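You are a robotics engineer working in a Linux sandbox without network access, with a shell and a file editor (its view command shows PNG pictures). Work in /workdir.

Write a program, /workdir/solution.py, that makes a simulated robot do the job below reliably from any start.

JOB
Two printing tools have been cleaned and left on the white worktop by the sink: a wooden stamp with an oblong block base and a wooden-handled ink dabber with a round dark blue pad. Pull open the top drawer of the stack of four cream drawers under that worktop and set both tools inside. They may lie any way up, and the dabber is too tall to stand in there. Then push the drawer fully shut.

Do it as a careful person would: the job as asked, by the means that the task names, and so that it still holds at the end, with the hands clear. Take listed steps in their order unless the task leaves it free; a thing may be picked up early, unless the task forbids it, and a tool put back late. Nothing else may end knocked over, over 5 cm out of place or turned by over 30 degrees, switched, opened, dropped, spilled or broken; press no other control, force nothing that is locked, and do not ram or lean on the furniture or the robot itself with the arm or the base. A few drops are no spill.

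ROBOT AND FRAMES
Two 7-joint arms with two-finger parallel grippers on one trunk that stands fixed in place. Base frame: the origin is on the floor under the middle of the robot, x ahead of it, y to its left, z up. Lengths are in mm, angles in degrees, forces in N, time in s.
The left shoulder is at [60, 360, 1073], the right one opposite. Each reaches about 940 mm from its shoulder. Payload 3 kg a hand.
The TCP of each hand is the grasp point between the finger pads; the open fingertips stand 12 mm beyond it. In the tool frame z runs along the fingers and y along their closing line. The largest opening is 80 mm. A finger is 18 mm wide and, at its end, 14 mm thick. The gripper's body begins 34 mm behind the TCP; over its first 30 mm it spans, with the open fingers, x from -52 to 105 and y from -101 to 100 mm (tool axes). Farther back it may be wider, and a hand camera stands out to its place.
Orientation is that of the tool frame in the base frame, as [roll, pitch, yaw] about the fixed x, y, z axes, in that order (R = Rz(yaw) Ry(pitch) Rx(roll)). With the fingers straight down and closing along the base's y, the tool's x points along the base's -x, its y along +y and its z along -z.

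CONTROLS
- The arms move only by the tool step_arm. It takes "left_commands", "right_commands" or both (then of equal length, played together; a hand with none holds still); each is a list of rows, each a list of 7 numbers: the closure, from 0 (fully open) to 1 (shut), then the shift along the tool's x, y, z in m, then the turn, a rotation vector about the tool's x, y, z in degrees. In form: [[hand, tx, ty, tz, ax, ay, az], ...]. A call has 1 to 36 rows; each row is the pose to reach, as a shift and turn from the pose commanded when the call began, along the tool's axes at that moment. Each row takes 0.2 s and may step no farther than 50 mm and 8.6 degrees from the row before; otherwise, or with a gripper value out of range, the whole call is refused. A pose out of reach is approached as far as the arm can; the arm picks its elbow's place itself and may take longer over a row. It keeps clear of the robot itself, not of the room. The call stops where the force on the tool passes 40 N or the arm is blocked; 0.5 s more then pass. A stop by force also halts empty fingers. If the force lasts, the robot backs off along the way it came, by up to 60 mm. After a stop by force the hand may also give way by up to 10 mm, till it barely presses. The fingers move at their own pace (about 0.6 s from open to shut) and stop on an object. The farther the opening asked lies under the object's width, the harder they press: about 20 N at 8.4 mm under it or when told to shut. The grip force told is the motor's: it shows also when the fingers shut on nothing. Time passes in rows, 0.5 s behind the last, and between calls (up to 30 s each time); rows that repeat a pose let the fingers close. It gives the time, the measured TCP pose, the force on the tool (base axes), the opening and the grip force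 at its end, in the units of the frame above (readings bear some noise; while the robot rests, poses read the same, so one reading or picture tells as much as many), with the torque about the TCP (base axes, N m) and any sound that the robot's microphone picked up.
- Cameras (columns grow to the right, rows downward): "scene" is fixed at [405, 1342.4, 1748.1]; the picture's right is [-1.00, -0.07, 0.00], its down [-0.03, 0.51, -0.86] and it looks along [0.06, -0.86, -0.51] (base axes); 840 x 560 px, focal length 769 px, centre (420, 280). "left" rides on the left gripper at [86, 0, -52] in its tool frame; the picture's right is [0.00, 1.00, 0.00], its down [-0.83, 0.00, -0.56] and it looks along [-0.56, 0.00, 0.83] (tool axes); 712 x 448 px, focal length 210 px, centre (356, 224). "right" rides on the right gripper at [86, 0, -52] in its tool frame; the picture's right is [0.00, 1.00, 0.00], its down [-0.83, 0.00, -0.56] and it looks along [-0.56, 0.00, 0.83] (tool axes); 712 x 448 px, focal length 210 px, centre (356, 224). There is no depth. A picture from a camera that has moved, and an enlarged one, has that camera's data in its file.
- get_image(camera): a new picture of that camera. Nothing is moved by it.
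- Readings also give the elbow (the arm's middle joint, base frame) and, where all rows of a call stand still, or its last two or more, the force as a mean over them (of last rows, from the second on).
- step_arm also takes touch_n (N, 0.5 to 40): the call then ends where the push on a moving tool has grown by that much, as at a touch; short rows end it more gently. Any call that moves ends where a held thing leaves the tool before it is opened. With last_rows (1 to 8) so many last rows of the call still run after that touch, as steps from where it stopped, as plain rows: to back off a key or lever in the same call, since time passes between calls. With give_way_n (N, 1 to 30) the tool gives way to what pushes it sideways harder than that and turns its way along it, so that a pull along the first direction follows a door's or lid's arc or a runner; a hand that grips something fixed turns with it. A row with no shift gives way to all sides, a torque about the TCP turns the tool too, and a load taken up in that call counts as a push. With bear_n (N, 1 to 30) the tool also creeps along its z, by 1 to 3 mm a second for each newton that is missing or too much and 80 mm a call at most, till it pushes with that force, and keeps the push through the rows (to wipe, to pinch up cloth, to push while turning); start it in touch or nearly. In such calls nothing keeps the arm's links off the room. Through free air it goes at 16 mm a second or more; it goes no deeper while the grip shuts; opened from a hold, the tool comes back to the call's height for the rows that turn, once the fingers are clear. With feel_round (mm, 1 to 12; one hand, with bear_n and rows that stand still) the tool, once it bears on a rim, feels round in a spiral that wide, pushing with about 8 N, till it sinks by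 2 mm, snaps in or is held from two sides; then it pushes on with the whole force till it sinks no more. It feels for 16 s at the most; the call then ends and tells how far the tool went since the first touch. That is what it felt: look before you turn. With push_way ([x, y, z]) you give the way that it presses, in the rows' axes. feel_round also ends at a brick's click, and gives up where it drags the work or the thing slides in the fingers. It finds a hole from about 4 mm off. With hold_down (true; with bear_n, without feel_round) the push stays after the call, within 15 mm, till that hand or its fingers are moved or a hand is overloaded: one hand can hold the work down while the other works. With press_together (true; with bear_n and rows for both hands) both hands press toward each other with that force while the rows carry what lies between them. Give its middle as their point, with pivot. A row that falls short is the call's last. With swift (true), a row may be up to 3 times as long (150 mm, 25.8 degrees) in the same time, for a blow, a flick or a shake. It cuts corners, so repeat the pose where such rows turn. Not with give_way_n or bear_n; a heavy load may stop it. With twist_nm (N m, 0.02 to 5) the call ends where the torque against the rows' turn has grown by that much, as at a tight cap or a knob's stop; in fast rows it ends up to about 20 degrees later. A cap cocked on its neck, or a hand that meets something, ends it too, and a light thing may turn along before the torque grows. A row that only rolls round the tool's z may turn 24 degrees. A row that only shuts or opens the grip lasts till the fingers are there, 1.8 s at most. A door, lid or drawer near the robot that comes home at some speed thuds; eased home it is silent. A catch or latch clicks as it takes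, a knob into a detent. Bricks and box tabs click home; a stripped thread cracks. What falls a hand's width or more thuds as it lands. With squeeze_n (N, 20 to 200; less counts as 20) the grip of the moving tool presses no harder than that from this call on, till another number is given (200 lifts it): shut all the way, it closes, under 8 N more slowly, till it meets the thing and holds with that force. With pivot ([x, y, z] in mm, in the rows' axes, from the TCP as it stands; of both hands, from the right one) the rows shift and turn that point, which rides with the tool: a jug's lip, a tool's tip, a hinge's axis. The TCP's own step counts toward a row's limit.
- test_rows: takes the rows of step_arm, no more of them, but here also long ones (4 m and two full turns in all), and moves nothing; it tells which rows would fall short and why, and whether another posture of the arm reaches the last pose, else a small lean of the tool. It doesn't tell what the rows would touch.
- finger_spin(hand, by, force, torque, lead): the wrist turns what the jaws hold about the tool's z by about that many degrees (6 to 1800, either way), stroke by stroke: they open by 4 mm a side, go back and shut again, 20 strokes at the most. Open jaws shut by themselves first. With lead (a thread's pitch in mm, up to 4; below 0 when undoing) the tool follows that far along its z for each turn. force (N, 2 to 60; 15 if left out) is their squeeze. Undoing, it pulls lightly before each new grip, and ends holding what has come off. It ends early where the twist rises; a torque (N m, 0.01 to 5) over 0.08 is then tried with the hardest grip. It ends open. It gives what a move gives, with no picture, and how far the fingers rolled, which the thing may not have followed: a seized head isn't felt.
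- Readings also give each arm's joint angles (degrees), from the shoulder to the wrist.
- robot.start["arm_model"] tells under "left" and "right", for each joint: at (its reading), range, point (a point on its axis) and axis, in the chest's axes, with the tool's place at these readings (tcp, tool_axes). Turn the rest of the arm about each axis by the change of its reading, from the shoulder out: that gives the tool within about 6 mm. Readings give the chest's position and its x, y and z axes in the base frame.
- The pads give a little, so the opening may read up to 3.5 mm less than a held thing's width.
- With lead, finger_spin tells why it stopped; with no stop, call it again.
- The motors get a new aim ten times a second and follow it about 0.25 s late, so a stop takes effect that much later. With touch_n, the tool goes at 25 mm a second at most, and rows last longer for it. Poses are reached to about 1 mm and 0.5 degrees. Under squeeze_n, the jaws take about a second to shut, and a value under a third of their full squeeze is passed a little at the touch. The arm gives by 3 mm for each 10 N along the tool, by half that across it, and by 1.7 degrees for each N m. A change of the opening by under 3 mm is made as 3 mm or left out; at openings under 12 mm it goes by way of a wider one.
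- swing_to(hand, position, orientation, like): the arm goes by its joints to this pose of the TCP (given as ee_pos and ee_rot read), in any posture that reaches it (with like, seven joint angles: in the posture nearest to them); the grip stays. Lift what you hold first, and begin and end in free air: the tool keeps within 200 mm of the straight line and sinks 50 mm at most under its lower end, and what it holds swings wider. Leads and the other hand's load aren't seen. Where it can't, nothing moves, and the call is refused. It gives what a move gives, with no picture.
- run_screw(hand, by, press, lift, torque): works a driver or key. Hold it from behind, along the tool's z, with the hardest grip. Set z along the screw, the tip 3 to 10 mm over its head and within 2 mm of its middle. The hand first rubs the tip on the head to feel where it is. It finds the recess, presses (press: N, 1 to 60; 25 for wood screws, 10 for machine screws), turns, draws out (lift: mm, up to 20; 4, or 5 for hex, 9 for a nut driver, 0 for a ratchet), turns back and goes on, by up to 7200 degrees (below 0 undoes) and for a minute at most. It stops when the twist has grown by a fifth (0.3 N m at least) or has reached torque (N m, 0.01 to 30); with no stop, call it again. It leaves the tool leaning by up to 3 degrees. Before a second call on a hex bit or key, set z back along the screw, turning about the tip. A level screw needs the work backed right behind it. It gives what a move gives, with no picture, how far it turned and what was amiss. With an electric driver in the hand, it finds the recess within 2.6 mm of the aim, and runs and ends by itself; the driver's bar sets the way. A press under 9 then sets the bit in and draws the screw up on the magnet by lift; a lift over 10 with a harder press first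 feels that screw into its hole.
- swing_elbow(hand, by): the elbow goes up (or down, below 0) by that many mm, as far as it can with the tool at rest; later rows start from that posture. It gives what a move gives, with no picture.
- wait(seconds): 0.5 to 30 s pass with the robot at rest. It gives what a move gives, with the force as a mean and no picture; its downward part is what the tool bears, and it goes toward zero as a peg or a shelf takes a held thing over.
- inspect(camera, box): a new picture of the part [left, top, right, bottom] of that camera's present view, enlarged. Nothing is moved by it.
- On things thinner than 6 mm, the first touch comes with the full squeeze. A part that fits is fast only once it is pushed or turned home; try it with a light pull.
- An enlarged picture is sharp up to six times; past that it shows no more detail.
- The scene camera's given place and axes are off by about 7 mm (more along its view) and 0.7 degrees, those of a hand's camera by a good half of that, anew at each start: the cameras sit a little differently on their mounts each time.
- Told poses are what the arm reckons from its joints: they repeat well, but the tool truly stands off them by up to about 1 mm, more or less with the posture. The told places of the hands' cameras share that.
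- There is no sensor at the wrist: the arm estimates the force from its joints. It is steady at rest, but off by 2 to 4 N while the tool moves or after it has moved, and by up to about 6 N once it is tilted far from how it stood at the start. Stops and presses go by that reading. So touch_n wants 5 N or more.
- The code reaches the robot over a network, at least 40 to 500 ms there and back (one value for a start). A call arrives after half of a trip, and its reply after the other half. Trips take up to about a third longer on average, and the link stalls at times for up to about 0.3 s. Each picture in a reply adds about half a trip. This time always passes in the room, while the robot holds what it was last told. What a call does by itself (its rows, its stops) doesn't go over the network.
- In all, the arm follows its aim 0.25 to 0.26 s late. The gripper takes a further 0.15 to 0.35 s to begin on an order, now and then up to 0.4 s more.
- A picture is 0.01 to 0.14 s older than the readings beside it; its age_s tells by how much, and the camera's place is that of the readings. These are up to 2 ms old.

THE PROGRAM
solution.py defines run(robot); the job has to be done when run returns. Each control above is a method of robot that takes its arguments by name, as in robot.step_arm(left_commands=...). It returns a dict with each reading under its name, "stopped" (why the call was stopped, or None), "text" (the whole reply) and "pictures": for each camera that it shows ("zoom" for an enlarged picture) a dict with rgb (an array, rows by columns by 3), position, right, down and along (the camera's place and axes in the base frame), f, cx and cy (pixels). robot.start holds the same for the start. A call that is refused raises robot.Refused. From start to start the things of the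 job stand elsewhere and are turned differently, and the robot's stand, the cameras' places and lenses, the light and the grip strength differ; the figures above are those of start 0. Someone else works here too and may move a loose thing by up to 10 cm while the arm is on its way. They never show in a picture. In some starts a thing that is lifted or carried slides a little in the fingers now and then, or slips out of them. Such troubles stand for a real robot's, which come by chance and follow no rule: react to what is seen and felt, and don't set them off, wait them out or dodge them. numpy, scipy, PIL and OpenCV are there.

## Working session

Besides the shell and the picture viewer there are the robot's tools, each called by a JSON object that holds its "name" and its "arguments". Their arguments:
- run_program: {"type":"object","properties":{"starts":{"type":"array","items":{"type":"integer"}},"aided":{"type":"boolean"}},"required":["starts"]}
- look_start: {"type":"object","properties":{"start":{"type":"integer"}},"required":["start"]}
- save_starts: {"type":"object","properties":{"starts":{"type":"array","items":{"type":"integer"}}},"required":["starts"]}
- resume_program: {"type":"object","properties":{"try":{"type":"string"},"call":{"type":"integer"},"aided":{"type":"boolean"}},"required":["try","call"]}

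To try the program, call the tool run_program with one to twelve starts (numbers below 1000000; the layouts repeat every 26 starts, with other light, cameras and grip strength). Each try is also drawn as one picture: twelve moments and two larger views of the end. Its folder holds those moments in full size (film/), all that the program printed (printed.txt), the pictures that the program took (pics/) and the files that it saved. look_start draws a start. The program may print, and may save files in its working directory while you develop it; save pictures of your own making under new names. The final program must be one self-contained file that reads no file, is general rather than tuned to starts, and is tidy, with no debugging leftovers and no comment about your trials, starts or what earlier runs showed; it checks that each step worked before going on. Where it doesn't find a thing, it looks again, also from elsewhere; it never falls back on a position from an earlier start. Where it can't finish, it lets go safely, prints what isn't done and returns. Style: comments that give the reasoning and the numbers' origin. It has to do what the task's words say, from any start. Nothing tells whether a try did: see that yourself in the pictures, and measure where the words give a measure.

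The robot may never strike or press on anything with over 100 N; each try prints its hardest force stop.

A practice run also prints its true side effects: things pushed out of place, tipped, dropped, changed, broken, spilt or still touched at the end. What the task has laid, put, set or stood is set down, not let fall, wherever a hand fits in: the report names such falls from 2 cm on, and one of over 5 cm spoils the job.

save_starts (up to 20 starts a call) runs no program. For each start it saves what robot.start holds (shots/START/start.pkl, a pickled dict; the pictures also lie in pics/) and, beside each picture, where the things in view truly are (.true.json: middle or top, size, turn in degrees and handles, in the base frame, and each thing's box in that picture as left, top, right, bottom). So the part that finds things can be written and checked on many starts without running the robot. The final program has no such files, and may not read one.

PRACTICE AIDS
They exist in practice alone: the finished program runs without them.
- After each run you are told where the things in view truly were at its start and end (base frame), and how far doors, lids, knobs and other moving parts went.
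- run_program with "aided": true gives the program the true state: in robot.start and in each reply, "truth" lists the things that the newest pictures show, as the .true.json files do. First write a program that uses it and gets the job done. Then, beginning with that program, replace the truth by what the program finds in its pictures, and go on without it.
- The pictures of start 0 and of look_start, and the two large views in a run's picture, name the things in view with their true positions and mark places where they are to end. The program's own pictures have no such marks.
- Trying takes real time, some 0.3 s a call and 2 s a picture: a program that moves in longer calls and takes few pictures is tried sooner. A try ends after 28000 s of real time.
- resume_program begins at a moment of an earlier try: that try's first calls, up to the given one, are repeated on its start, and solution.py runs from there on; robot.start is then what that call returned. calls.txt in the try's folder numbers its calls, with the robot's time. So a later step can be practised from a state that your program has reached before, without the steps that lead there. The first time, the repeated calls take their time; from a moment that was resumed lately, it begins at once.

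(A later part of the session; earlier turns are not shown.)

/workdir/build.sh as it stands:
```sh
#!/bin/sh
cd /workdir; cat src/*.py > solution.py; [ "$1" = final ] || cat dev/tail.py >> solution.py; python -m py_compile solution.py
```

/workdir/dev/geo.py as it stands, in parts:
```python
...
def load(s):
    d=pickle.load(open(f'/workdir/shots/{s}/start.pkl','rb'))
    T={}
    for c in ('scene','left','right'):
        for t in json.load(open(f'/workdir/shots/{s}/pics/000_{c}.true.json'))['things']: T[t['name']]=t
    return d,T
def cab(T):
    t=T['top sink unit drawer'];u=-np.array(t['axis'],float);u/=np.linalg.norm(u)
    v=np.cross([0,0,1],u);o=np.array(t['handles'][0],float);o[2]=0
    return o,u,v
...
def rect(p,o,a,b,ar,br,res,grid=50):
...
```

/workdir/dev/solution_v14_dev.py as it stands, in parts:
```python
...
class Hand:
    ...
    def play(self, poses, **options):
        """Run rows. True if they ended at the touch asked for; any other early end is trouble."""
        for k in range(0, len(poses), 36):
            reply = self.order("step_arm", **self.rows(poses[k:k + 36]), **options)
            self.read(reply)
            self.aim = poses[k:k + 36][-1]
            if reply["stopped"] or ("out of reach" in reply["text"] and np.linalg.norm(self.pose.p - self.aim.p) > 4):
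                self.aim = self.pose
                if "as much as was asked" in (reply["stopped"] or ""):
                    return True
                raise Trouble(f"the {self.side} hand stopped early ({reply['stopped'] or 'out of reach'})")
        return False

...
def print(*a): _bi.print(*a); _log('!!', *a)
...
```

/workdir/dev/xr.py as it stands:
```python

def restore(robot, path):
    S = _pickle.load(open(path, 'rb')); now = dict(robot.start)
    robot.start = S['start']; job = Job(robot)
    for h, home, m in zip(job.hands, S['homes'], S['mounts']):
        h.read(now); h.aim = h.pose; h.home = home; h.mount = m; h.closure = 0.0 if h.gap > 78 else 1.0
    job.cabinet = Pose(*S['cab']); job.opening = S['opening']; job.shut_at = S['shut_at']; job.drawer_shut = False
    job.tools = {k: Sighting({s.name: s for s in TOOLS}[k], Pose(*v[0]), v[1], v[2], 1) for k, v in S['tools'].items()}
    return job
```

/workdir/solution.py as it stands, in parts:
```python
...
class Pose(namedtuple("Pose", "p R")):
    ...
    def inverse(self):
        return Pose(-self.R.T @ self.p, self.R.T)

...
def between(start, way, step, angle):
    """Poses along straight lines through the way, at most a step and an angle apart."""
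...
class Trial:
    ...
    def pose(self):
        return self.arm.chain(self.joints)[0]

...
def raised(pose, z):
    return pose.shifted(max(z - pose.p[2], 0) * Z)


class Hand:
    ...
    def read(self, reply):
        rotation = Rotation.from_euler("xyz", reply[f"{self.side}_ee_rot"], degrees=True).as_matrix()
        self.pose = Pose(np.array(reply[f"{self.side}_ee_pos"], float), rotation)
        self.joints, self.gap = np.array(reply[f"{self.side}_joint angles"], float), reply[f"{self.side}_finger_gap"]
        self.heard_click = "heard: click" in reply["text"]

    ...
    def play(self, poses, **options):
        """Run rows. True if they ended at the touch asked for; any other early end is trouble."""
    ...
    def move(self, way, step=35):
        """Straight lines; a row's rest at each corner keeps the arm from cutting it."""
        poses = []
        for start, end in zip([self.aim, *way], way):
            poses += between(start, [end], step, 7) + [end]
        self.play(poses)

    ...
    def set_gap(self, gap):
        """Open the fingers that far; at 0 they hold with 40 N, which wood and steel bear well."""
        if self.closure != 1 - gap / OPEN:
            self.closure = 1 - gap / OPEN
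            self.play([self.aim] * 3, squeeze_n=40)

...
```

```bash
cd /workdir; ls runs/016_start15/pics; cut -c1-260 runs/016_start15/log.txt | sed 's/step_arm //; s/  */ /g' | grep -v '^!!' | sed -n 10,40p; python - <<'E'
import cv2,glob,numpy as np
f=sorted(glob.glob('/workdir/runs/016_start15/pics/*zoom*.png')); print(f)
im=[cv2.imread(x) for x in f]; h=min(i.shape[0] for i in im)
cv2.imwrite('/tmp/o.png',np.hstack([cv2.resize(i,(800,int(800*i.shape[0]/i.shape[1]))) for i in im]))
E
```

```text
032_left.json
032_left.png
033_zoom.json
033_zoom.png
037_left.json
037_left.png
038_zoom.json
038_zoom.png
 #10 83.5 l c[ -30.6 147.7 1102.2] F[0.5, 0.9, -0.1] gap 0.0 q[98, 41, -59, 73, 35, 83, -3] ARMCLEAR -10
 #11 87.6 l c[-25. 146.9 899.2] F[-1.7, 0.8, 2.4] gap 0.0 q[97, 53, -52, 85, 44, 63, -9] 
 #12 91.3 l c[ -8.4 146.6 899.7] F[-1.6, 2.6, 1.4] gap 0.0 q[94, 55, -50, 80, 44, 65, -7] {'touch_n': 7} stopped in row 14 (left hand): the force on the tool changed by as much as was asked; the commanded pose now lies on the row's line, as far along
 #13 92.7 wait r c[ 17.9 -24.9 1280.1] F[1.6, 1.4, -0.3] gap 79.9 q[-13, -48, 2, 129, 2, 98, -11] 
 #14 94.2 l c[-24.9 150.5 896.9] F[0.0, 1.2, 0.2] gap 0.0 q[97, 52, -51, 85, 44, 63, -9] 
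 #15 98.9 l c[-24.6 300.9 895.7] F[1.2, 1.2, 1.2] gap 0.0 q[87, 50, -52, 91, 44, 61, -22] 
 #16 102.4 l c[ -9.3 300.2 896.9] F[-0.8, 1.9, -1.3] gap 0.0 q[85, 52, -51, 86, 44, 62, -21] {'touch_n': 7} stopped in row 13 (left hand): the force on the tool changed by as much as was asked; the commanded pose now lies on the row's line, as far al
 #17 103.8 wait r c[ 17.9 -24.9 1280.1] F[2.3, 1.5, -0.3] gap 79.9 q[-13, -48, 2, 129, 2, 98, -11] 
 #18 105.3 l c[-24.6 300.2 896.6] F[1.1, 0.1, -1.0] gap 0.0 q[87, 49, -52, 91, 43, 61, -22] 
 #19 109.2 l c[ 30.8 200.2 934.9] F[1.0, 0.6, 1.3] gap 0.0 q[84, 56, -49, 68, 41, 72, -8] 
 #20 112.5 l c[ 30.4 200.4 922.8] F[1.6, 0.1, 1.7] gap 0.0 q[84, 57, -48, 69, 41, 71, -8] {'touch_n': 7} stopped in row 12 (left hand): the force on the tool changed by as much as was asked; the commanded pose now lies on the row's line, as far along
 #21 113.9 wait r c[ 17.9 -24.9 1280.1] F[2.1, 0.4, -0.6] gap 79.9 q[-13, -48, 2, 129, 2, 98, -11] 
 #22 115.4 l c[ 30.2 199.5 934.9] F[1.2, 1.3, -0.8] gap 0.0 q[84, 56, -48, 68, 41, 72, -8] 
 #23 118.7 l c[-39.1 200. 900.1] F[0.3, -0.2, 1.3] gap 0.0 q[96, 48, -51, 92, 42, 60, -13] 
 #24 121.8 l c[-38.9 200.2 888.6] F[0.1, 0.3, 2.2] gap 0.0 q[95, 48, -50, 92, 42, 59, -13] {'touch_n': 7} stopped in row 11 (left hand): the force on the tool changed by as much as was asked; the commanded pose now lies on the row's line, as far alon
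 #25 123.1 wait r c[ 17.9 -24.9 1280.1] F[2.1, 0.5, -0.6] gap 79.9 q[-13, -48, 2, 129, 2, 98, -11] 
 #26 124.6 l c[-39.3 200. 899.7] F[-0.3, -0.3, -0.6] gap 0.0 q[95, 47, -50, 92, 41, 60, -13] 
 #27 127.9 l c[-15.9 199.2 888.7] F[-0.8, 1.3, 13.5] gap 0.0 q[91, 52, -48, 86, 42, 61, -12] 
 #28 129.4 l c[-15.9 199.3 888.8] F[2.4, 0.5, 1.1] gap 0.0 q[91, 51, -48, 86, 42, 61, -12] {'touch_n': 7} stopped in row 3 (left hand): the force on the tool changed by as much as was asked; the commanded pose now lies on the row's line, as far along
 #29 130.8 wait r c[ 17.9 -24.9 1280.1] F[2.4, 1.1, 0.0] gap 79.9 q[-13, -48, 2, 129, 2, 98, -11] 
 #30 132.1 l c[-16. 199.2 888.7] F[-1.7, 0.6, 10.9] gap 0.0 q[91, 51, -48, 86, 42, 61, -12] 
 #31 135.9 l c[-38.9 275.4 882.7] F[1.4, 1.3, 0.8] gap 0.0 q[90, 48, -50, 95, 42, 57, -20] 
 #32 140.8 l c[-39.5 252.4 882.6] F[3.3, 1.6, 1.0] gap 0.0 q[91, 48, -49, 95, 41, 57, -17] {'touch_n': 7} stopped in row 19 (left hand): the force on the tool changed by as much as was asked; the commanded pose now lies on the row's line, as far alon
 #33 142.2 wait r c[ 17.9 -24.9 1280.1] F[1.7, 0.8, 1.0] gap 79.9 q[-13, -48, 2, 129, 2, 98, -11] 
 #34 143.9 l c[-38.7 274.7 882.9] F[0.3, -0.5, 0.8] gap 0.0 q[89, 47, -49, 95, 42, 57, -20] 
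 #35 146.4 l c[ -38.3 275.9 1100.2] F[-0.9, -0.2, -0.8] gap 0.0 q[92, 35, -59, 82, 30, 79, -13] 
['/workdir/runs/016_start15/pics/033_zoom.png', '/workdir/runs/016_start15/pics/038_zoom.png']
```

View /tmp/o.png

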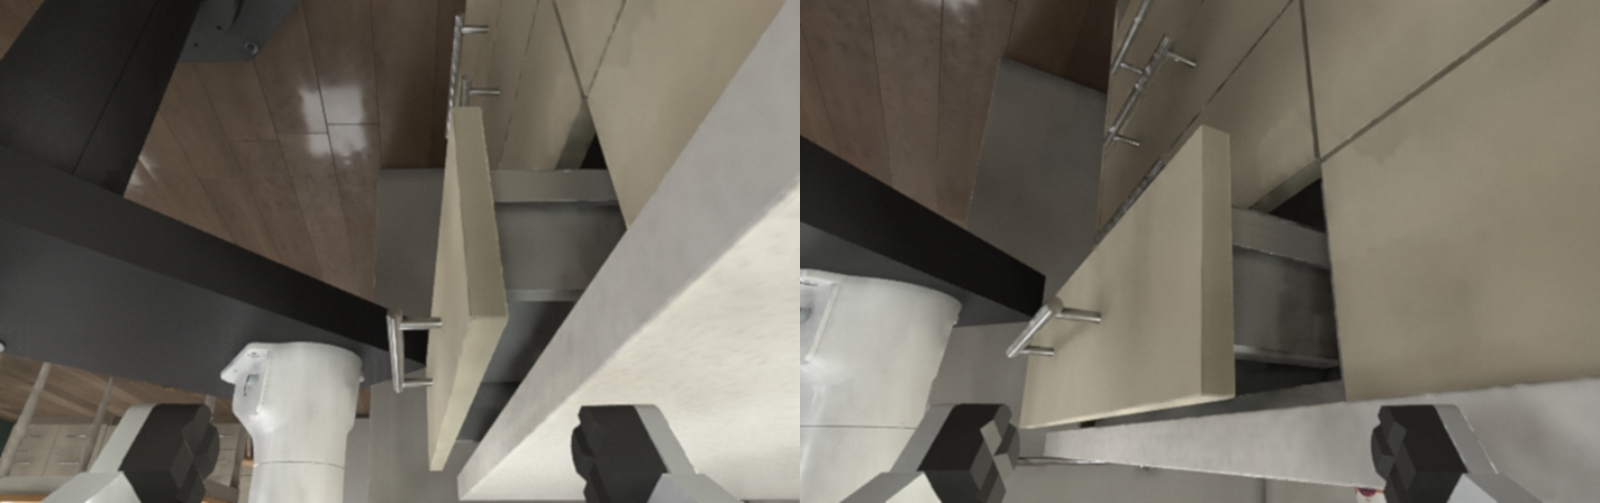

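```bash
cd /workdir; grep cabinet runs/015_start*/log.txt; cat > /tmp/c.py <<'E'
import sys; sys.path.insert(0,'dev')
import geo, numpy as np
d,T=geo.load(15)
for n,t in T.items(): print(n,{k:v for k,v in t.items() if k not in('name','box')})
E
python /tmp/c.py; cat dev/geo.py
cat > dev/x2.py <<'E'

def _run(robot):
    job = restore(robot, '/workdir/runs/015_start15/state.pkl'); h = job.hands[1]; F = job.facing
    def c(): return np.round(job.cabinet.inverse()(h.pose.p), 1)
    def probe(name, a, b, f=7, up=True):
        if up: h.move([raised(h.aim, 960), raised(a, 960), a], step=20)
        else: h.move([a], step=10)
        t = h.play(between(h.aim, [b], 1, 2), touch_n=f)
        r = robot.wait(seconds=0.5); h.read(r); print(name, t, c(), np.array(r['right_force']) @ job.cabinet.R); h.move([a], step=10)
    h.move([F(-30, 200, 1100, 0)]); h.set_gap(0)
    probe('front', F(-20, 200, 897, 0), F(0, 200, 897, 0))
    probe('frontlow', F(-20, 280, 883, 0), F(0, 280, 883, 0))
    probe('slot', F(-12, 200, 897, 0), F(-12, 200, 883, 0))
    probe('panelinner', F(-12, 200, 884, 0), F(-30, 200, 884, 0), up=False)
    probe('front2', F(-12, 200, 884, 0), F(0, 200, 884, 0), up=False)
    probe('panelouter', F(-68, 200, 880, 0), F(-40, 200, 880, 0), f=4)
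    h.move([raised(h.aim, 1100)])
E
./build.sh; cat dev/xr.py dev/x2.py >> solution.py
```

```text
runs/015_start15/log.txt:> cabinet (array([ 334. , -373.6,    0. ]), np.float64(-45.0)) true bar at [  1.7   1.1 805. ]
runs/015_start15/log.txt:> cabinet (array([ 334.3, -370.3,    0. ]), np.float64(-45.25)) true bar at [  3.8  -1.4 805. ]
runs/015_start18/log.txt:> cabinet (array([ 373.6, -337.2,    0. ]), np.float64(-44.9)) true bar at [ -0.6  -3.1 805. ]
runs/015_start18/log.txt:> cabinet (array([ 373.2, -335.2,    0. ]), np.float64(-45.05)) true bar at [  1.1  -4.2 805. ]
runs/015_start20/log.txt:> cabinet (array([ 336.6, -375.5,    0. ]), np.float64(-44.8)) true bar at [ -1.5   0.6 805. ]
runs/015_start20/log.txt:> cabinet (array([ 335.6, -373.7,    0. ]), np.float64(-44.95)) true bar at [  0.5   0.  805. ]
top sink unit drawer {'centre': [503.0, -541.0, 788.0], 'handles': [[336.0, -374.0, 805.0]], 'moves': 'slides', 'axis': [-0.71, 0.71, 0.0], 'now': 0.0, 'shut_open': [0.0, 455.0]}
thank you stamp {'centre': [578.0, -437.0, 945.0], 'size': [64.0, 32.0, 70.0], 'yaw': -77.0, 'tilt': 0, 'foot_top_z': [910.0, 980.0]}
ink dabber {'centre': [596.0, -605.0, 957.0], 'size': [48.0, 48.0, 95.0], 'yaw': -48.0, 'tilt': 0, 'foot_top_z': [910.0, 1005.0]}
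washing-up liquid {'centre': [580.0, -835.0, 1022.0], 'size': [78.0, 50.0, 225.0], 'yaw': -135.0, 'tilt': 0, 'foot_top_z': [910.0, 1135.0]}
import pickle,json,numpy as np,cv2
def load(s):
    d=pickle.load(open(f'/workdir/shots/{s}/start.pkl','rb'))
    T={}
    for c in ('scene','left','right'):
        for t in json.load(open(f'/workdir/shots/{s}/pics/000_{c}.true.json'))['things']: T[t['name']]=t
    return d,T
def cab(T):
    t=T['top sink unit drawer'];u=-np.array(t['axis'],float);u/=np.linalg.norm(u)
    v=np.cross([0,0,1],u);o=np.array(t['handles'][0],float);o[2]=0
    return o,u,v
def proj(p,P):
    d=np.asarray(P,float)-p['position'];z=d@p['along']
    z=np.where(z>1,z,np.nan)
    return np.stack([p['cx']+p['f']*(d@p['right'])/z,p['cy']+p['f']*(d@p['down'])/z],-1)
def rect(p,o,a,b,ar,br,res,grid=50):
    A=np.arange(ar[0],ar[1],res*np.sign(ar[1]-ar[0]));B=np.arange(br[0],br[1],res*np.sign(br[1]-br[0]))
    P=o+A[None,:,None]*a+B[:,None,None]*b
    q=np.nan_to_num(proj(p,P),nan=-10).astype(np.float32)-0.5
    im=cv2.remap(np.ascontiguousarray(p['rgb'][...,::-1]),q[...,0],q[...,1],cv2.INTER_CUBIC)
    if grid:
        ov=im.copy()
        for g in range(-2000,2000,grid):
            if min(ar)<=g<=max(ar):
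                i=int(abs(g-ar[0])/res);cv2.line(ov,(i,0),(i,im.shape[0]),(0,255,0),1)
                if g%(2*grid)==0: cv2.putText(im,str(g),(i+1,12),0,0.4,(255,0,0),1);cv2.putText(ov,str(g),(i+1,12),0,0.4,(255,0,0),1)
            if min(br)<=g<=max(br):
                i=int(abs(g-br[0])/res);cv2.line(ov,(0,i),(im.shape[1],i),(0,255,0),1)
                cv2.putText(im,str(g),(1,i-1),0,0.4,(255,0,0),1);cv2.putText(ov,str(g),(1,i-1),0,0.4,(255,0,0),1)
        im=cv2.addWeighted(im,0.8,ov,0.2,0)
    return im
```

{"name": "resume_program", "arguments": {"try": "015_start15", "call": 20, "aided": true}}

```text
start 15: the program ran to its end; ended at 125 s after 27 calls; force stops 0; side effects: none; picture: runs/017_start15/film.png
truly, at the start (base frame, mm): top sink unit drawer middle [503.0, -541.0, 788.0], slid to 0.0 (shut 0.0, open 455.0); thank you stamp middle [578.0, -437.0, 945.0], turned -77.0 degrees; ink dabber middle [596.0, -605.0, 957.0], turned -48.0 degrees; washing-up liquid middle [580.0, -835.0, 1022.0], turned -135.0 degrees
truly, at the end (base frame, mm): top sink unit drawer middle [446.0, -485.0, 788.0], slid to 80.0 (shut 0.0, open 455.0); thank you stamp middle [578.0, -437.0, 945.0], turned -77.0 degrees; ink dabber middle [596.0, -605.0, 957.0], turned -48.0 degrees
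truly, parts that move: top sink unit drawer slides from 0 (shut) to 455 (open) mm: 0 at the start, 0 to 80.3 on the way, 80 at the end; second sink unit drawer slides from 0 (shut) to 455 (open) mm: 0 at the start, 0 to 0 on the way, 0 at the end
front True [ -8.7 200.4 896.8] [-1.8  1.   0.4]
frontlow True [ -9.6 279.6 883.3] [ 0.3  1.7 -0.8]
slot False [-11.8 200.3 883.2] [0.8 1.9 2.4]
panelinner True [-12.5 200.1 884.5] [2.1 1.8 1.6]
front2 True [ -9.7 200.1 883.6] [0.3 1.4 2. ]
panelouter True [-48.  199.9 880.5] [-0.2  2.  -0.3]
```

```bash
cd /workdir; cat > /tmp/m.py <<'E'
import sys,glob,pickle; sys.path.insert(0,'dev')
import geo, numpy as np, cv2
ims=[]
for run in ('013_start9','013_start21','013_start24'):
    for f in sorted(glob.glob(f'runs/{run}/ft*.pkl')):
        d=pickle.load(open(f,'rb'))
        if d['surface'][0]==768: break
    T=d['truth']; t=T['top sink unit drawer']; o,u,v=geo.cab(T); V=d['views'][0]
    print(run,t['now'],(V['p']-o)@u,(V['p']-o)@v,V['p'][2])
    p=dict(rgb=V['rgb'],position=V['p'],right=V['R'][:,0],down=V['R'][:,1],along=V['R'][:,2],f=V['f'],cx=V['centre'][0]+.5,cy=V['centre'][1]+.5)
    ims.append(np.hstack([geo.rect(p,o+np.array([0,0,z]),u,v,(-20,110),(150,260),0.25,grid=10) for z in (877,845,768)]))
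cv2.imwrite('/tmp/o.png',np.vstack(ims))
E
python /tmp/m.py
```

```text
013_start9 296.5 132.9010523099575 1.3155156032737096 1183.0893157553633
013_start21 296.4 122.30407568950324 2.925408655563846 1189.770358609962
013_start24 296.8 131.8787910126261 3.5401688817962516 1181.0761822786908
```

View /tmp/o.png

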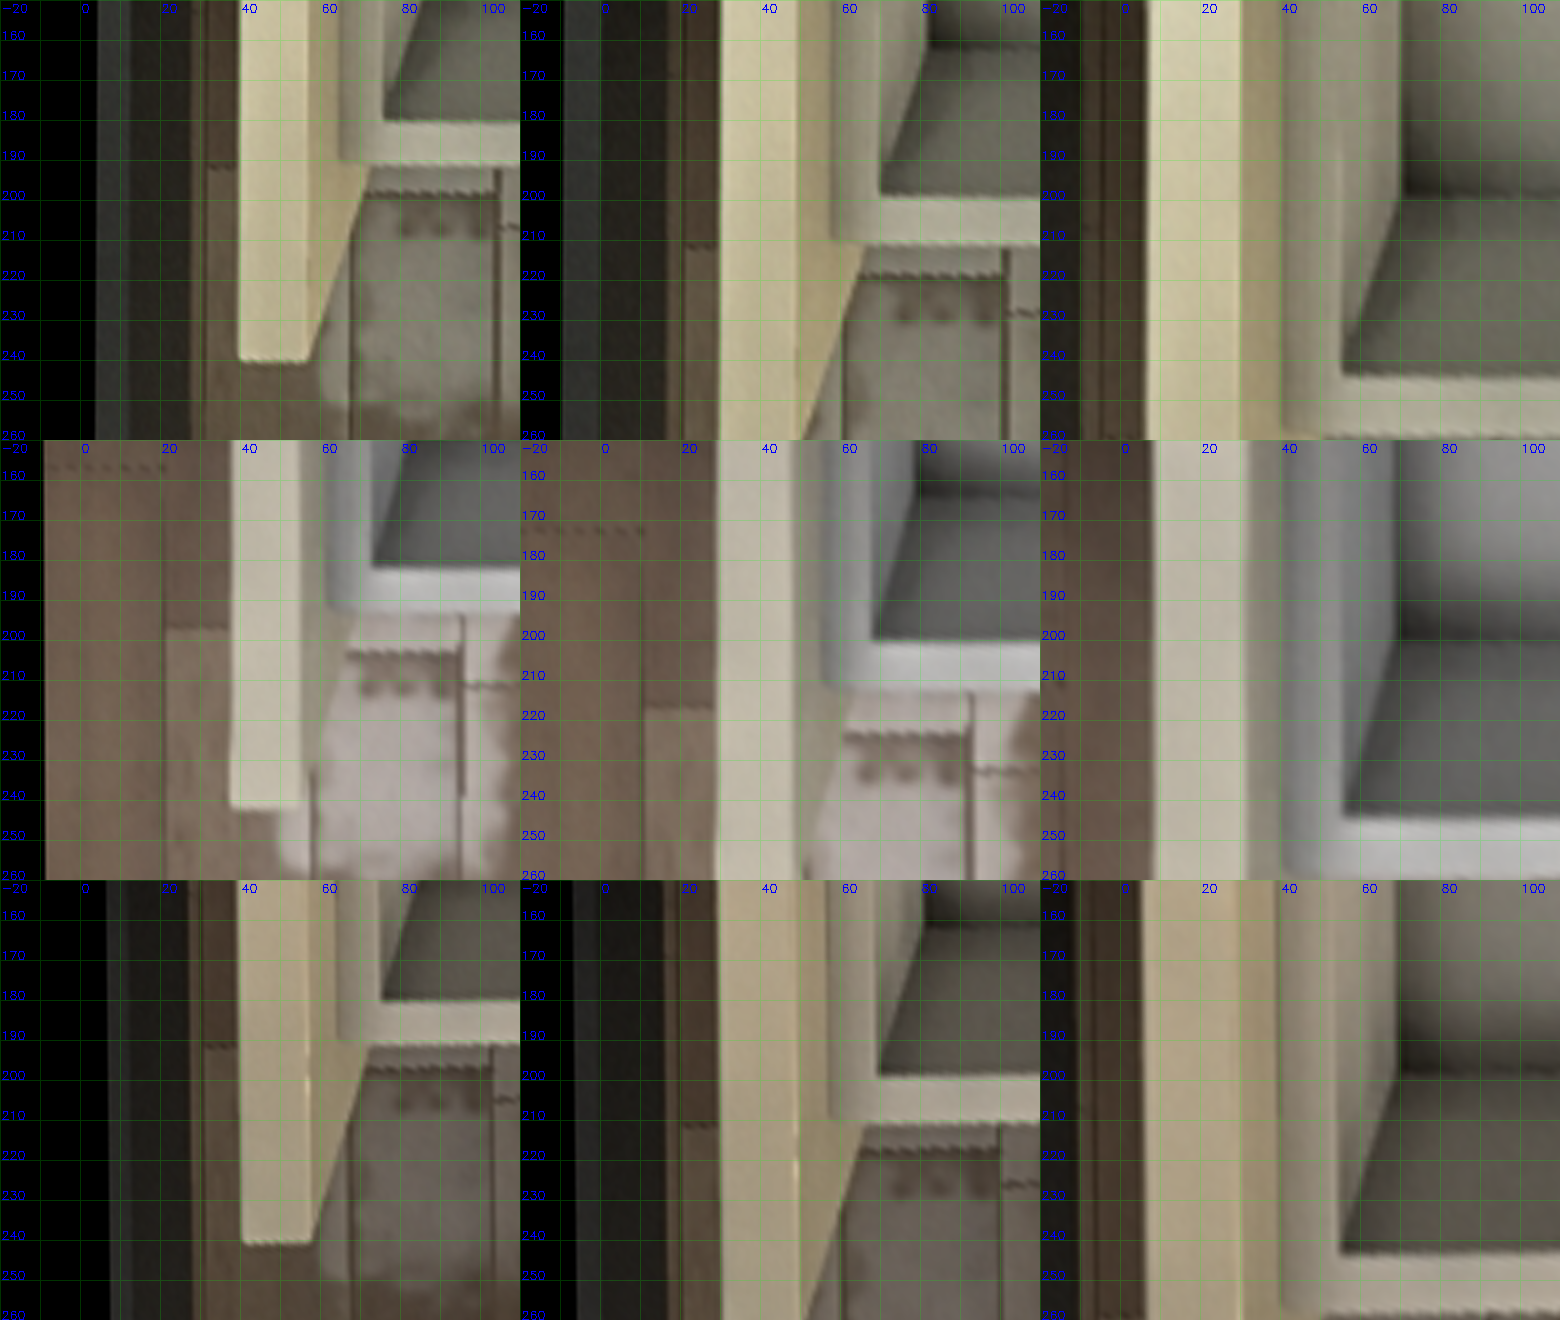

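```bash
cd /workdir; cat > dev/slot2d.py <<'E'
import numpy as np, sys
from scipy.optimize import differential_evolution
def dens(P):
    P=np.array(P,float); return np.vstack([np.linspace(a,b,max(2,int(np.linalg.norm(b-a)/1.5))) for a,b in zip(P,np.roll(P,-1,0))])
def sym(pr): return dens([(r,z) for z,r in pr]+[(-r,z) for z,r in pr[::-1]])
TOOL={'dab':sym([(0,18.5),(5,22.5),(11,23.5),(17,19),(23,10),(25,9),(70,9),(78,12),(84,13),(90,11),(95,4)]),
      'sta':sym([(0,16),(21,16),(21,8),(46,7),(53,11),(59,12.5),(65,10.5),(70,4)])}
# hand: (ahead, back)
HAND=dens([(9,-12),(9,8),(10,34),(21,34),(52,50),(56,90),(-31,90),(-31,64),(-21,34),(-10,34),(-9,8),(-9,-12)])
def sd(P,b):
    d=np.maximum(np.array([b[0],b[2]])-P,P-np.array([b[1],b[3]]))
    return (np.linalg.norm(np.maximum(d,0),axis=1)+np.minimum(d.max(1),0)).min()
def rot(P,a):
    a=np.radians(a); return np.c_[P[:,0]*np.cos(a)-P[:,1]*np.sin(a),P[:,0]*np.sin(a)+P[:,1]*np.cos(a)]
O=float(sys.argv[1])
B=[(37.5-O,55.5-O,700,877),(40-O,67.5-O,700,845),(-3.5,200,880,910),(55,200,855,880)]
def clear(n,h,dl,x,z,a,window=False):
    T=rot(TOOL[n],a)+(x,z); tcp=rot(np.array([[0,h]]),a)[0]+(x,z); H=rot(HAND,a+dl)+tcp
    P=np.vstack([T,H]); c=min(sd(P,b) for b in B)
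    if window: c=min(c,P[:,1].min()-845)
    return c,tcp,T[:,1].min()
if __name__=='__main__':
  for n,h in (('dab',86),('sta',61)):
    for dl in (5,10,15,20):
        r=differential_evolution(lambda v:-clear(n,h,dl,*v,True)[0],[(-30,10),(845,870),(0,40)],seed=0,tol=1e-3,maxiter=40)
        print(n,dl,'window',r.x.round(1),round(-r.fun,1),end=' | ')
        for z in (845,835,820,810,800,785,775):
            r=differential_evolution(lambda v:-clear(n,h,dl,v[0],z,v[1])[0],[(-30,60),(0,50)],seed=0,tol=1e-3,maxiter=25)
            print(z,r.x.round(0),round(-r.fun,1),end=' ')
        print(flush=True)
E
OMP_NUM_THREADS=1 python dev/slot2d.py 95.5
```

```text
dab 5 window [-11.  852.4  11.2] 3.8 | 845 [ 4. 37.] 6.4 835 [ 5. 32.] 7.3 820 [ 6. 25.] 7.8 810 [ 5. 20.] 7.1 800 [16. 26.] 5.9 785 [ 9. 19.] 5.4 775 [11. 20.] 0.4 
dab 10 window [-11.  852.4  11.2] 3.8 | 845 [ 4. 37.] 6.4 835 [ 5. 32.] 7.3 820 [ 6. 25.] 7.8 810 [ 5. 20.] 7.1 800 [14. 25.] 5.8 785 [ 6. 16.] 6.6 775 [ 5. 16.] 1.4 
dab 15 window [-11.  852.4  11.2] 3.8 | 845 [ 4. 37.] 6.4 835 [ 5. 32.] 7.3 820 [ 6. 25.] 7.8 810 [ 5. 20.] 7.0 800 [11. 23.] 5.8 785 [ 4. 14.] 6.4 775 [ 2. 13.] 2.4 
dab 20 window [-11.  852.4  11.2] 3.8 | 845 [ 4. 37.] 6.4 835 [ 5. 32.] 7.3 820 [ 6. 25.] 7.8 810 [ 5. 20.] 6.8 800 [ 9. 22.] 5.6 785 [ 3. 13.] 5.8 775 [-1.  9.] 2.3 
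sta 5 window [-16.6 852.    4.6] 5.7 | 845 [ 0. 32.] 7.8 835 [ 3. 27.] 7.2 820 [ 1. 23.] 6.4 810 [ 6. 22.] 6.3 800 [ 2. 20.] 1.0 785 [-8. 15.] -6.4 775 [ 9. 26.] -8.2 
sta 10 window [-16.6 852.    4.6] 5.7 | 845 [ 0. 32.] 7.8 835 [ 3. 27.] 7.0 820 [ 1. 22.] 6.1 810 [ 0. 17.] 6.9 800 [-0. 17.] 1.9 785 [-12.  10.] -6.0 775 [-10.  13.] -8.2 
sta 15 window [-16.6 852.    4.8] 5.7 | 845 [ 0. 32.] 7.8 835 [ 2. 27.] 6.9 820 [ 0. 21.] 5.7 810 [-1. 15.] 6.3 800 [-3. 13.] 2.7 785 [45. 39.] -8.2 775 [-10.  11.] -8.2 
sta 20 window [-16.6 852.    5.4] 5.5 | 845 [ 0. 32.] 7.8 835 [ 2. 27.] 6.8 820 [-0. 20.] 5.4 810 [-2. 14.] 5.7 800 [-6.  9.] 2.9 785 [29. 33.] -8.3 775 [-18.   5.] -8.2 
```

```bash
cd /workdir; cat > /tmp/s.py <<'E'
import sys; sys.argv=['x','95.5']
exec(open('dev/slot2d.py').read())
W=[(-12,852,10),(3,843,33),(3,820,22),(2,804,17),(2,778,13)]
for dl in (15,):
  for n,h in (('dab',86),('sta',61)):
    w=np.array(W[:5 if n=='dab' else 4],float)
    tc=np.array([clear(n,h,dl,*x)[1] for x in w]); print(n,dl,'window',round(clear(n,h,dl,*w[0],True)[0],1),tc.round(0).tolist())
    for i in range(len(w)-1):
        o=[]
        for k in np.linspace(0,1,7):
            a=w[i,2]*(1-k)+w[i+1,2]*k; t=tc[i]*(1-k)+tc[i+1]*k; f=t-rot(np.array([[0,h]]),a)[0]
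            o.append(round(clear(n,h,dl,*f,a)[0],1))
        print('   ',*o)
for a in (25,30,35,40):
    r=[]
    for x in (-10,-8,-6,-4):
        r.append([round(min(sd(rot(HAND,a)+(x,z),b) for b in B),1) for z in (862,865)])
    print(a,np.array(r).tolist())
E
python /tmp/s.py
```

```text
dab 5 window [-11.  852.4  11.2] 3.8 | 845 [ 4. 37.] 6.4 835 [ 5. 32.] 7.3 820 [ 6. 25.] 7.8 810 [ 5. 20.] 7.1 800 [16. 26.] 5.9 785 [ 9. 19.] 5.4 775 [11. 20.] 0.4 
dab 10 window [-11.  852.4  11.2] 3.8 | 845 [ 4. 37.] 6.4 835 [ 5. 32.] 7.3 820 [ 6. 25.] 7.8 810 [ 5. 20.] 7.1 800 [14. 25.] 5.8 785 [ 6. 16.] 6.6 775 [ 5. 16.] 1.4 
dab 15 window [-11.  852.4  11.2] 3.8 | 845 [ 4. 37.] 6.4 835 [ 5. 32.] 7.3 820 [ 6. 25.] 7.8 810 [ 5. 20.] 7.0 800 [11. 23.] 5.8 785 [ 4. 14.] 6.4 775 [ 2. 13.] 2.4 
dab 20 window [-11.  852.4  11.2] 3.8 | 845 [ 4. 37.] 6.4 835 [ 5. 32.] 7.3 820 [ 6. 25.] 7.8 810 [ 5. 20.] 6.8 800 [ 9. 22.] 5.6 785 [ 3. 13.] 5.8 775 [-1.  9.] 2.3 
sta 5 window [-16.6 852.    4.6] 5.7 | 845 [ 0. 32.] 7.8 835 [ 3. 27.] 7.2 820 [ 1. 23.] 6.4 810 [ 6. 22.] 6.3 800 [ 2. 20.] 1.0 785 [-8. 15.] -6.4 775 [ 9. 26.] -8.2 
sta 10 window [-16.6 852.    4.6] 5.7 | 845 [ 0. 32.] 7.8 835 [ 3. 27.] 7.0 820 [ 1. 22.] 6.1 810 [ 0. 17.] 6.9 800 [-0. 17.] 1.9 785 [-12.  10.] -6.0 775 [-10.  13.] -8.2 
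sta 15 window [-16.6 852.    4.8] 5.7 | 845 [ 0. 32.] 7.8 835 [ 2. 27.] 6.9 820 [ 0. 21.] 5.7 810 [-1. 15.] 6.3 800 [-3. 13.] 2.7 785 [45. 39.] -8.2 775 [-10.  11.] -8.2 
sta 20 window [-16.6 852.    5.4] 5.5 | 845 [ 0. 32.] 7.8 835 [ 2. 27.] 6.8 820 [-0. 20.] 5.4 810 [-2. 14.] 5.7 800 [-6.  9.] 2.9 785 [29. 33.] -8.3 775 [-18.   5.] -8.2 
dab 15 window 2.9 [[-27.0, 937.0], [-44.0, 915.0], [-29.0, 900.0], [-23.0, 886.0], [-17.0, 862.0]]
    2.9 0.9 0.4 0.3 0.6 3.0 5.3
    5.3 5.3 5.3 5.3 5.2 5.2 5.1
    5.1 5.0 4.8 4.7 4.6 4.4 4.3
    4.3 4.4 4.4 4.5 4.5 4.3 3.2
sta 15 window 4.2 [[-23.0, 912.0], [-30.0, 894.0], [-20.0, 877.0], [-16.0, 862.0]]
    4.2 3.3 5.0 5.2 5.7 6.4 6.6
    6.6 5.7 4.8 4.9 5.2 5.3 4.1
    4.1 4.6 5.2 4.6 4.0 3.5 3.0
25 [[-2.0, -1.1], [-3.3, -2.1], [-4.5, -3.1], [-5.8, -4.2]]
30 [[0.2, 1.9], [-1.0, 0.3], [-2.1, -1.1], [-3.3, -2.4]]
35 [[0.8, 3.8], [0.8, 3.2], [0.5, 1.6], [-0.9, 0.4]]
40 [[-2.5, 0.5], [-2.5, 0.5], [-2.5, 0.5], [-1.9, 0.5]]
```

```bash
cd /workdir; sed -i "s/^if __name__=='__main__':/if __name__=='__main__' and len(sys.argv)>2:/" dev/slot2d.py; cat > /tmp/s.py <<'E'
import sys; sys.argv=['x','95.5']
exec(open('dev/slot2d.py').read())
def ev(W,show=False):
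  m=9
  for n,h in (('dab',86),('sta',61)):
    dl=15; w=np.array(W,float)
    tc=np.array([clear(n,h,dl,*x)[1] for x in w]); c=clear(n,h,dl,*w[0],True)[0]; m=min(m,c+.7)
    if show: print(n,round(c,1))
    for i in range(len(w)-1):
        o=[]
        for k in np.linspace(0,1,5):
            a=w[i,2]*(1-k)+w[i+1,2]*k; t=tc[i]*(1-k)+tc[i+1]*k; f=t-rot(np.array([[0,h]]),a)[0]
            o.append(round(clear(n,h,dl,*f,a)[0],1))
        m=min(m,min(o))
        if show: print('   ',*o)
  return m
for W in ([(-11,852,11),(-4,851,25),(3,840,33),(3,820,22)],[(-11,852,11),(-2,851,30),(3,835,30),(3,820,22)],[(-11,852,11),(-3,852,28),(3,838,32),(3,820,22)]): print(W); ev(W,True)
E
python /tmp/s.py
```

```text
[(-11, 852, 11), (-4, 851, 25), (3, 840, 33), (3, 820, 22)]
dab 3.5
    3.5 1.9 1.9 1.9 1.8
    1.8 1.3 1.7 3.5 5.3
    5.3 5.3 5.3 5.2 5.1
sta 3.9
    4.2 4.1 4.0 3.7 3.2
    3.2 5.6 6.5 7.1 4.4
    4.4 3.6 4.7 5.4 4.1
[(-11, 852, 11), (-2, 851, 30), (3, 835, 30), (3, 820, 22)]
dab 3.5
    3.5 1.9 1.4 1.6 2.6
    2.6 1.4 2.6 3.9 5.1
    5.1 5.2 5.1 5.1 5.1
sta 3.9
    4.2 4.3 4.0 3.5 2.8
    2.8 6.5 7.6 5.8 3.9
    3.9 4.3 5.6 5.5 4.1
[(-11, 852, 11), (-3, 852, 28), (3, 838, 32), (3, 820, 22)]
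dab 3.5
    3.5 2.0 2.2 2.0 2.9
    2.9 1.8 2.2 3.7 5.2
    5.2 5.2 5.2 5.2 5.1
sta 3.9
    4.2 4.0 3.5 2.8 1.9
    1.9 5.4 7.0 6.4 4.0
    4.0 3.5 4.9 5.5 4.1
```

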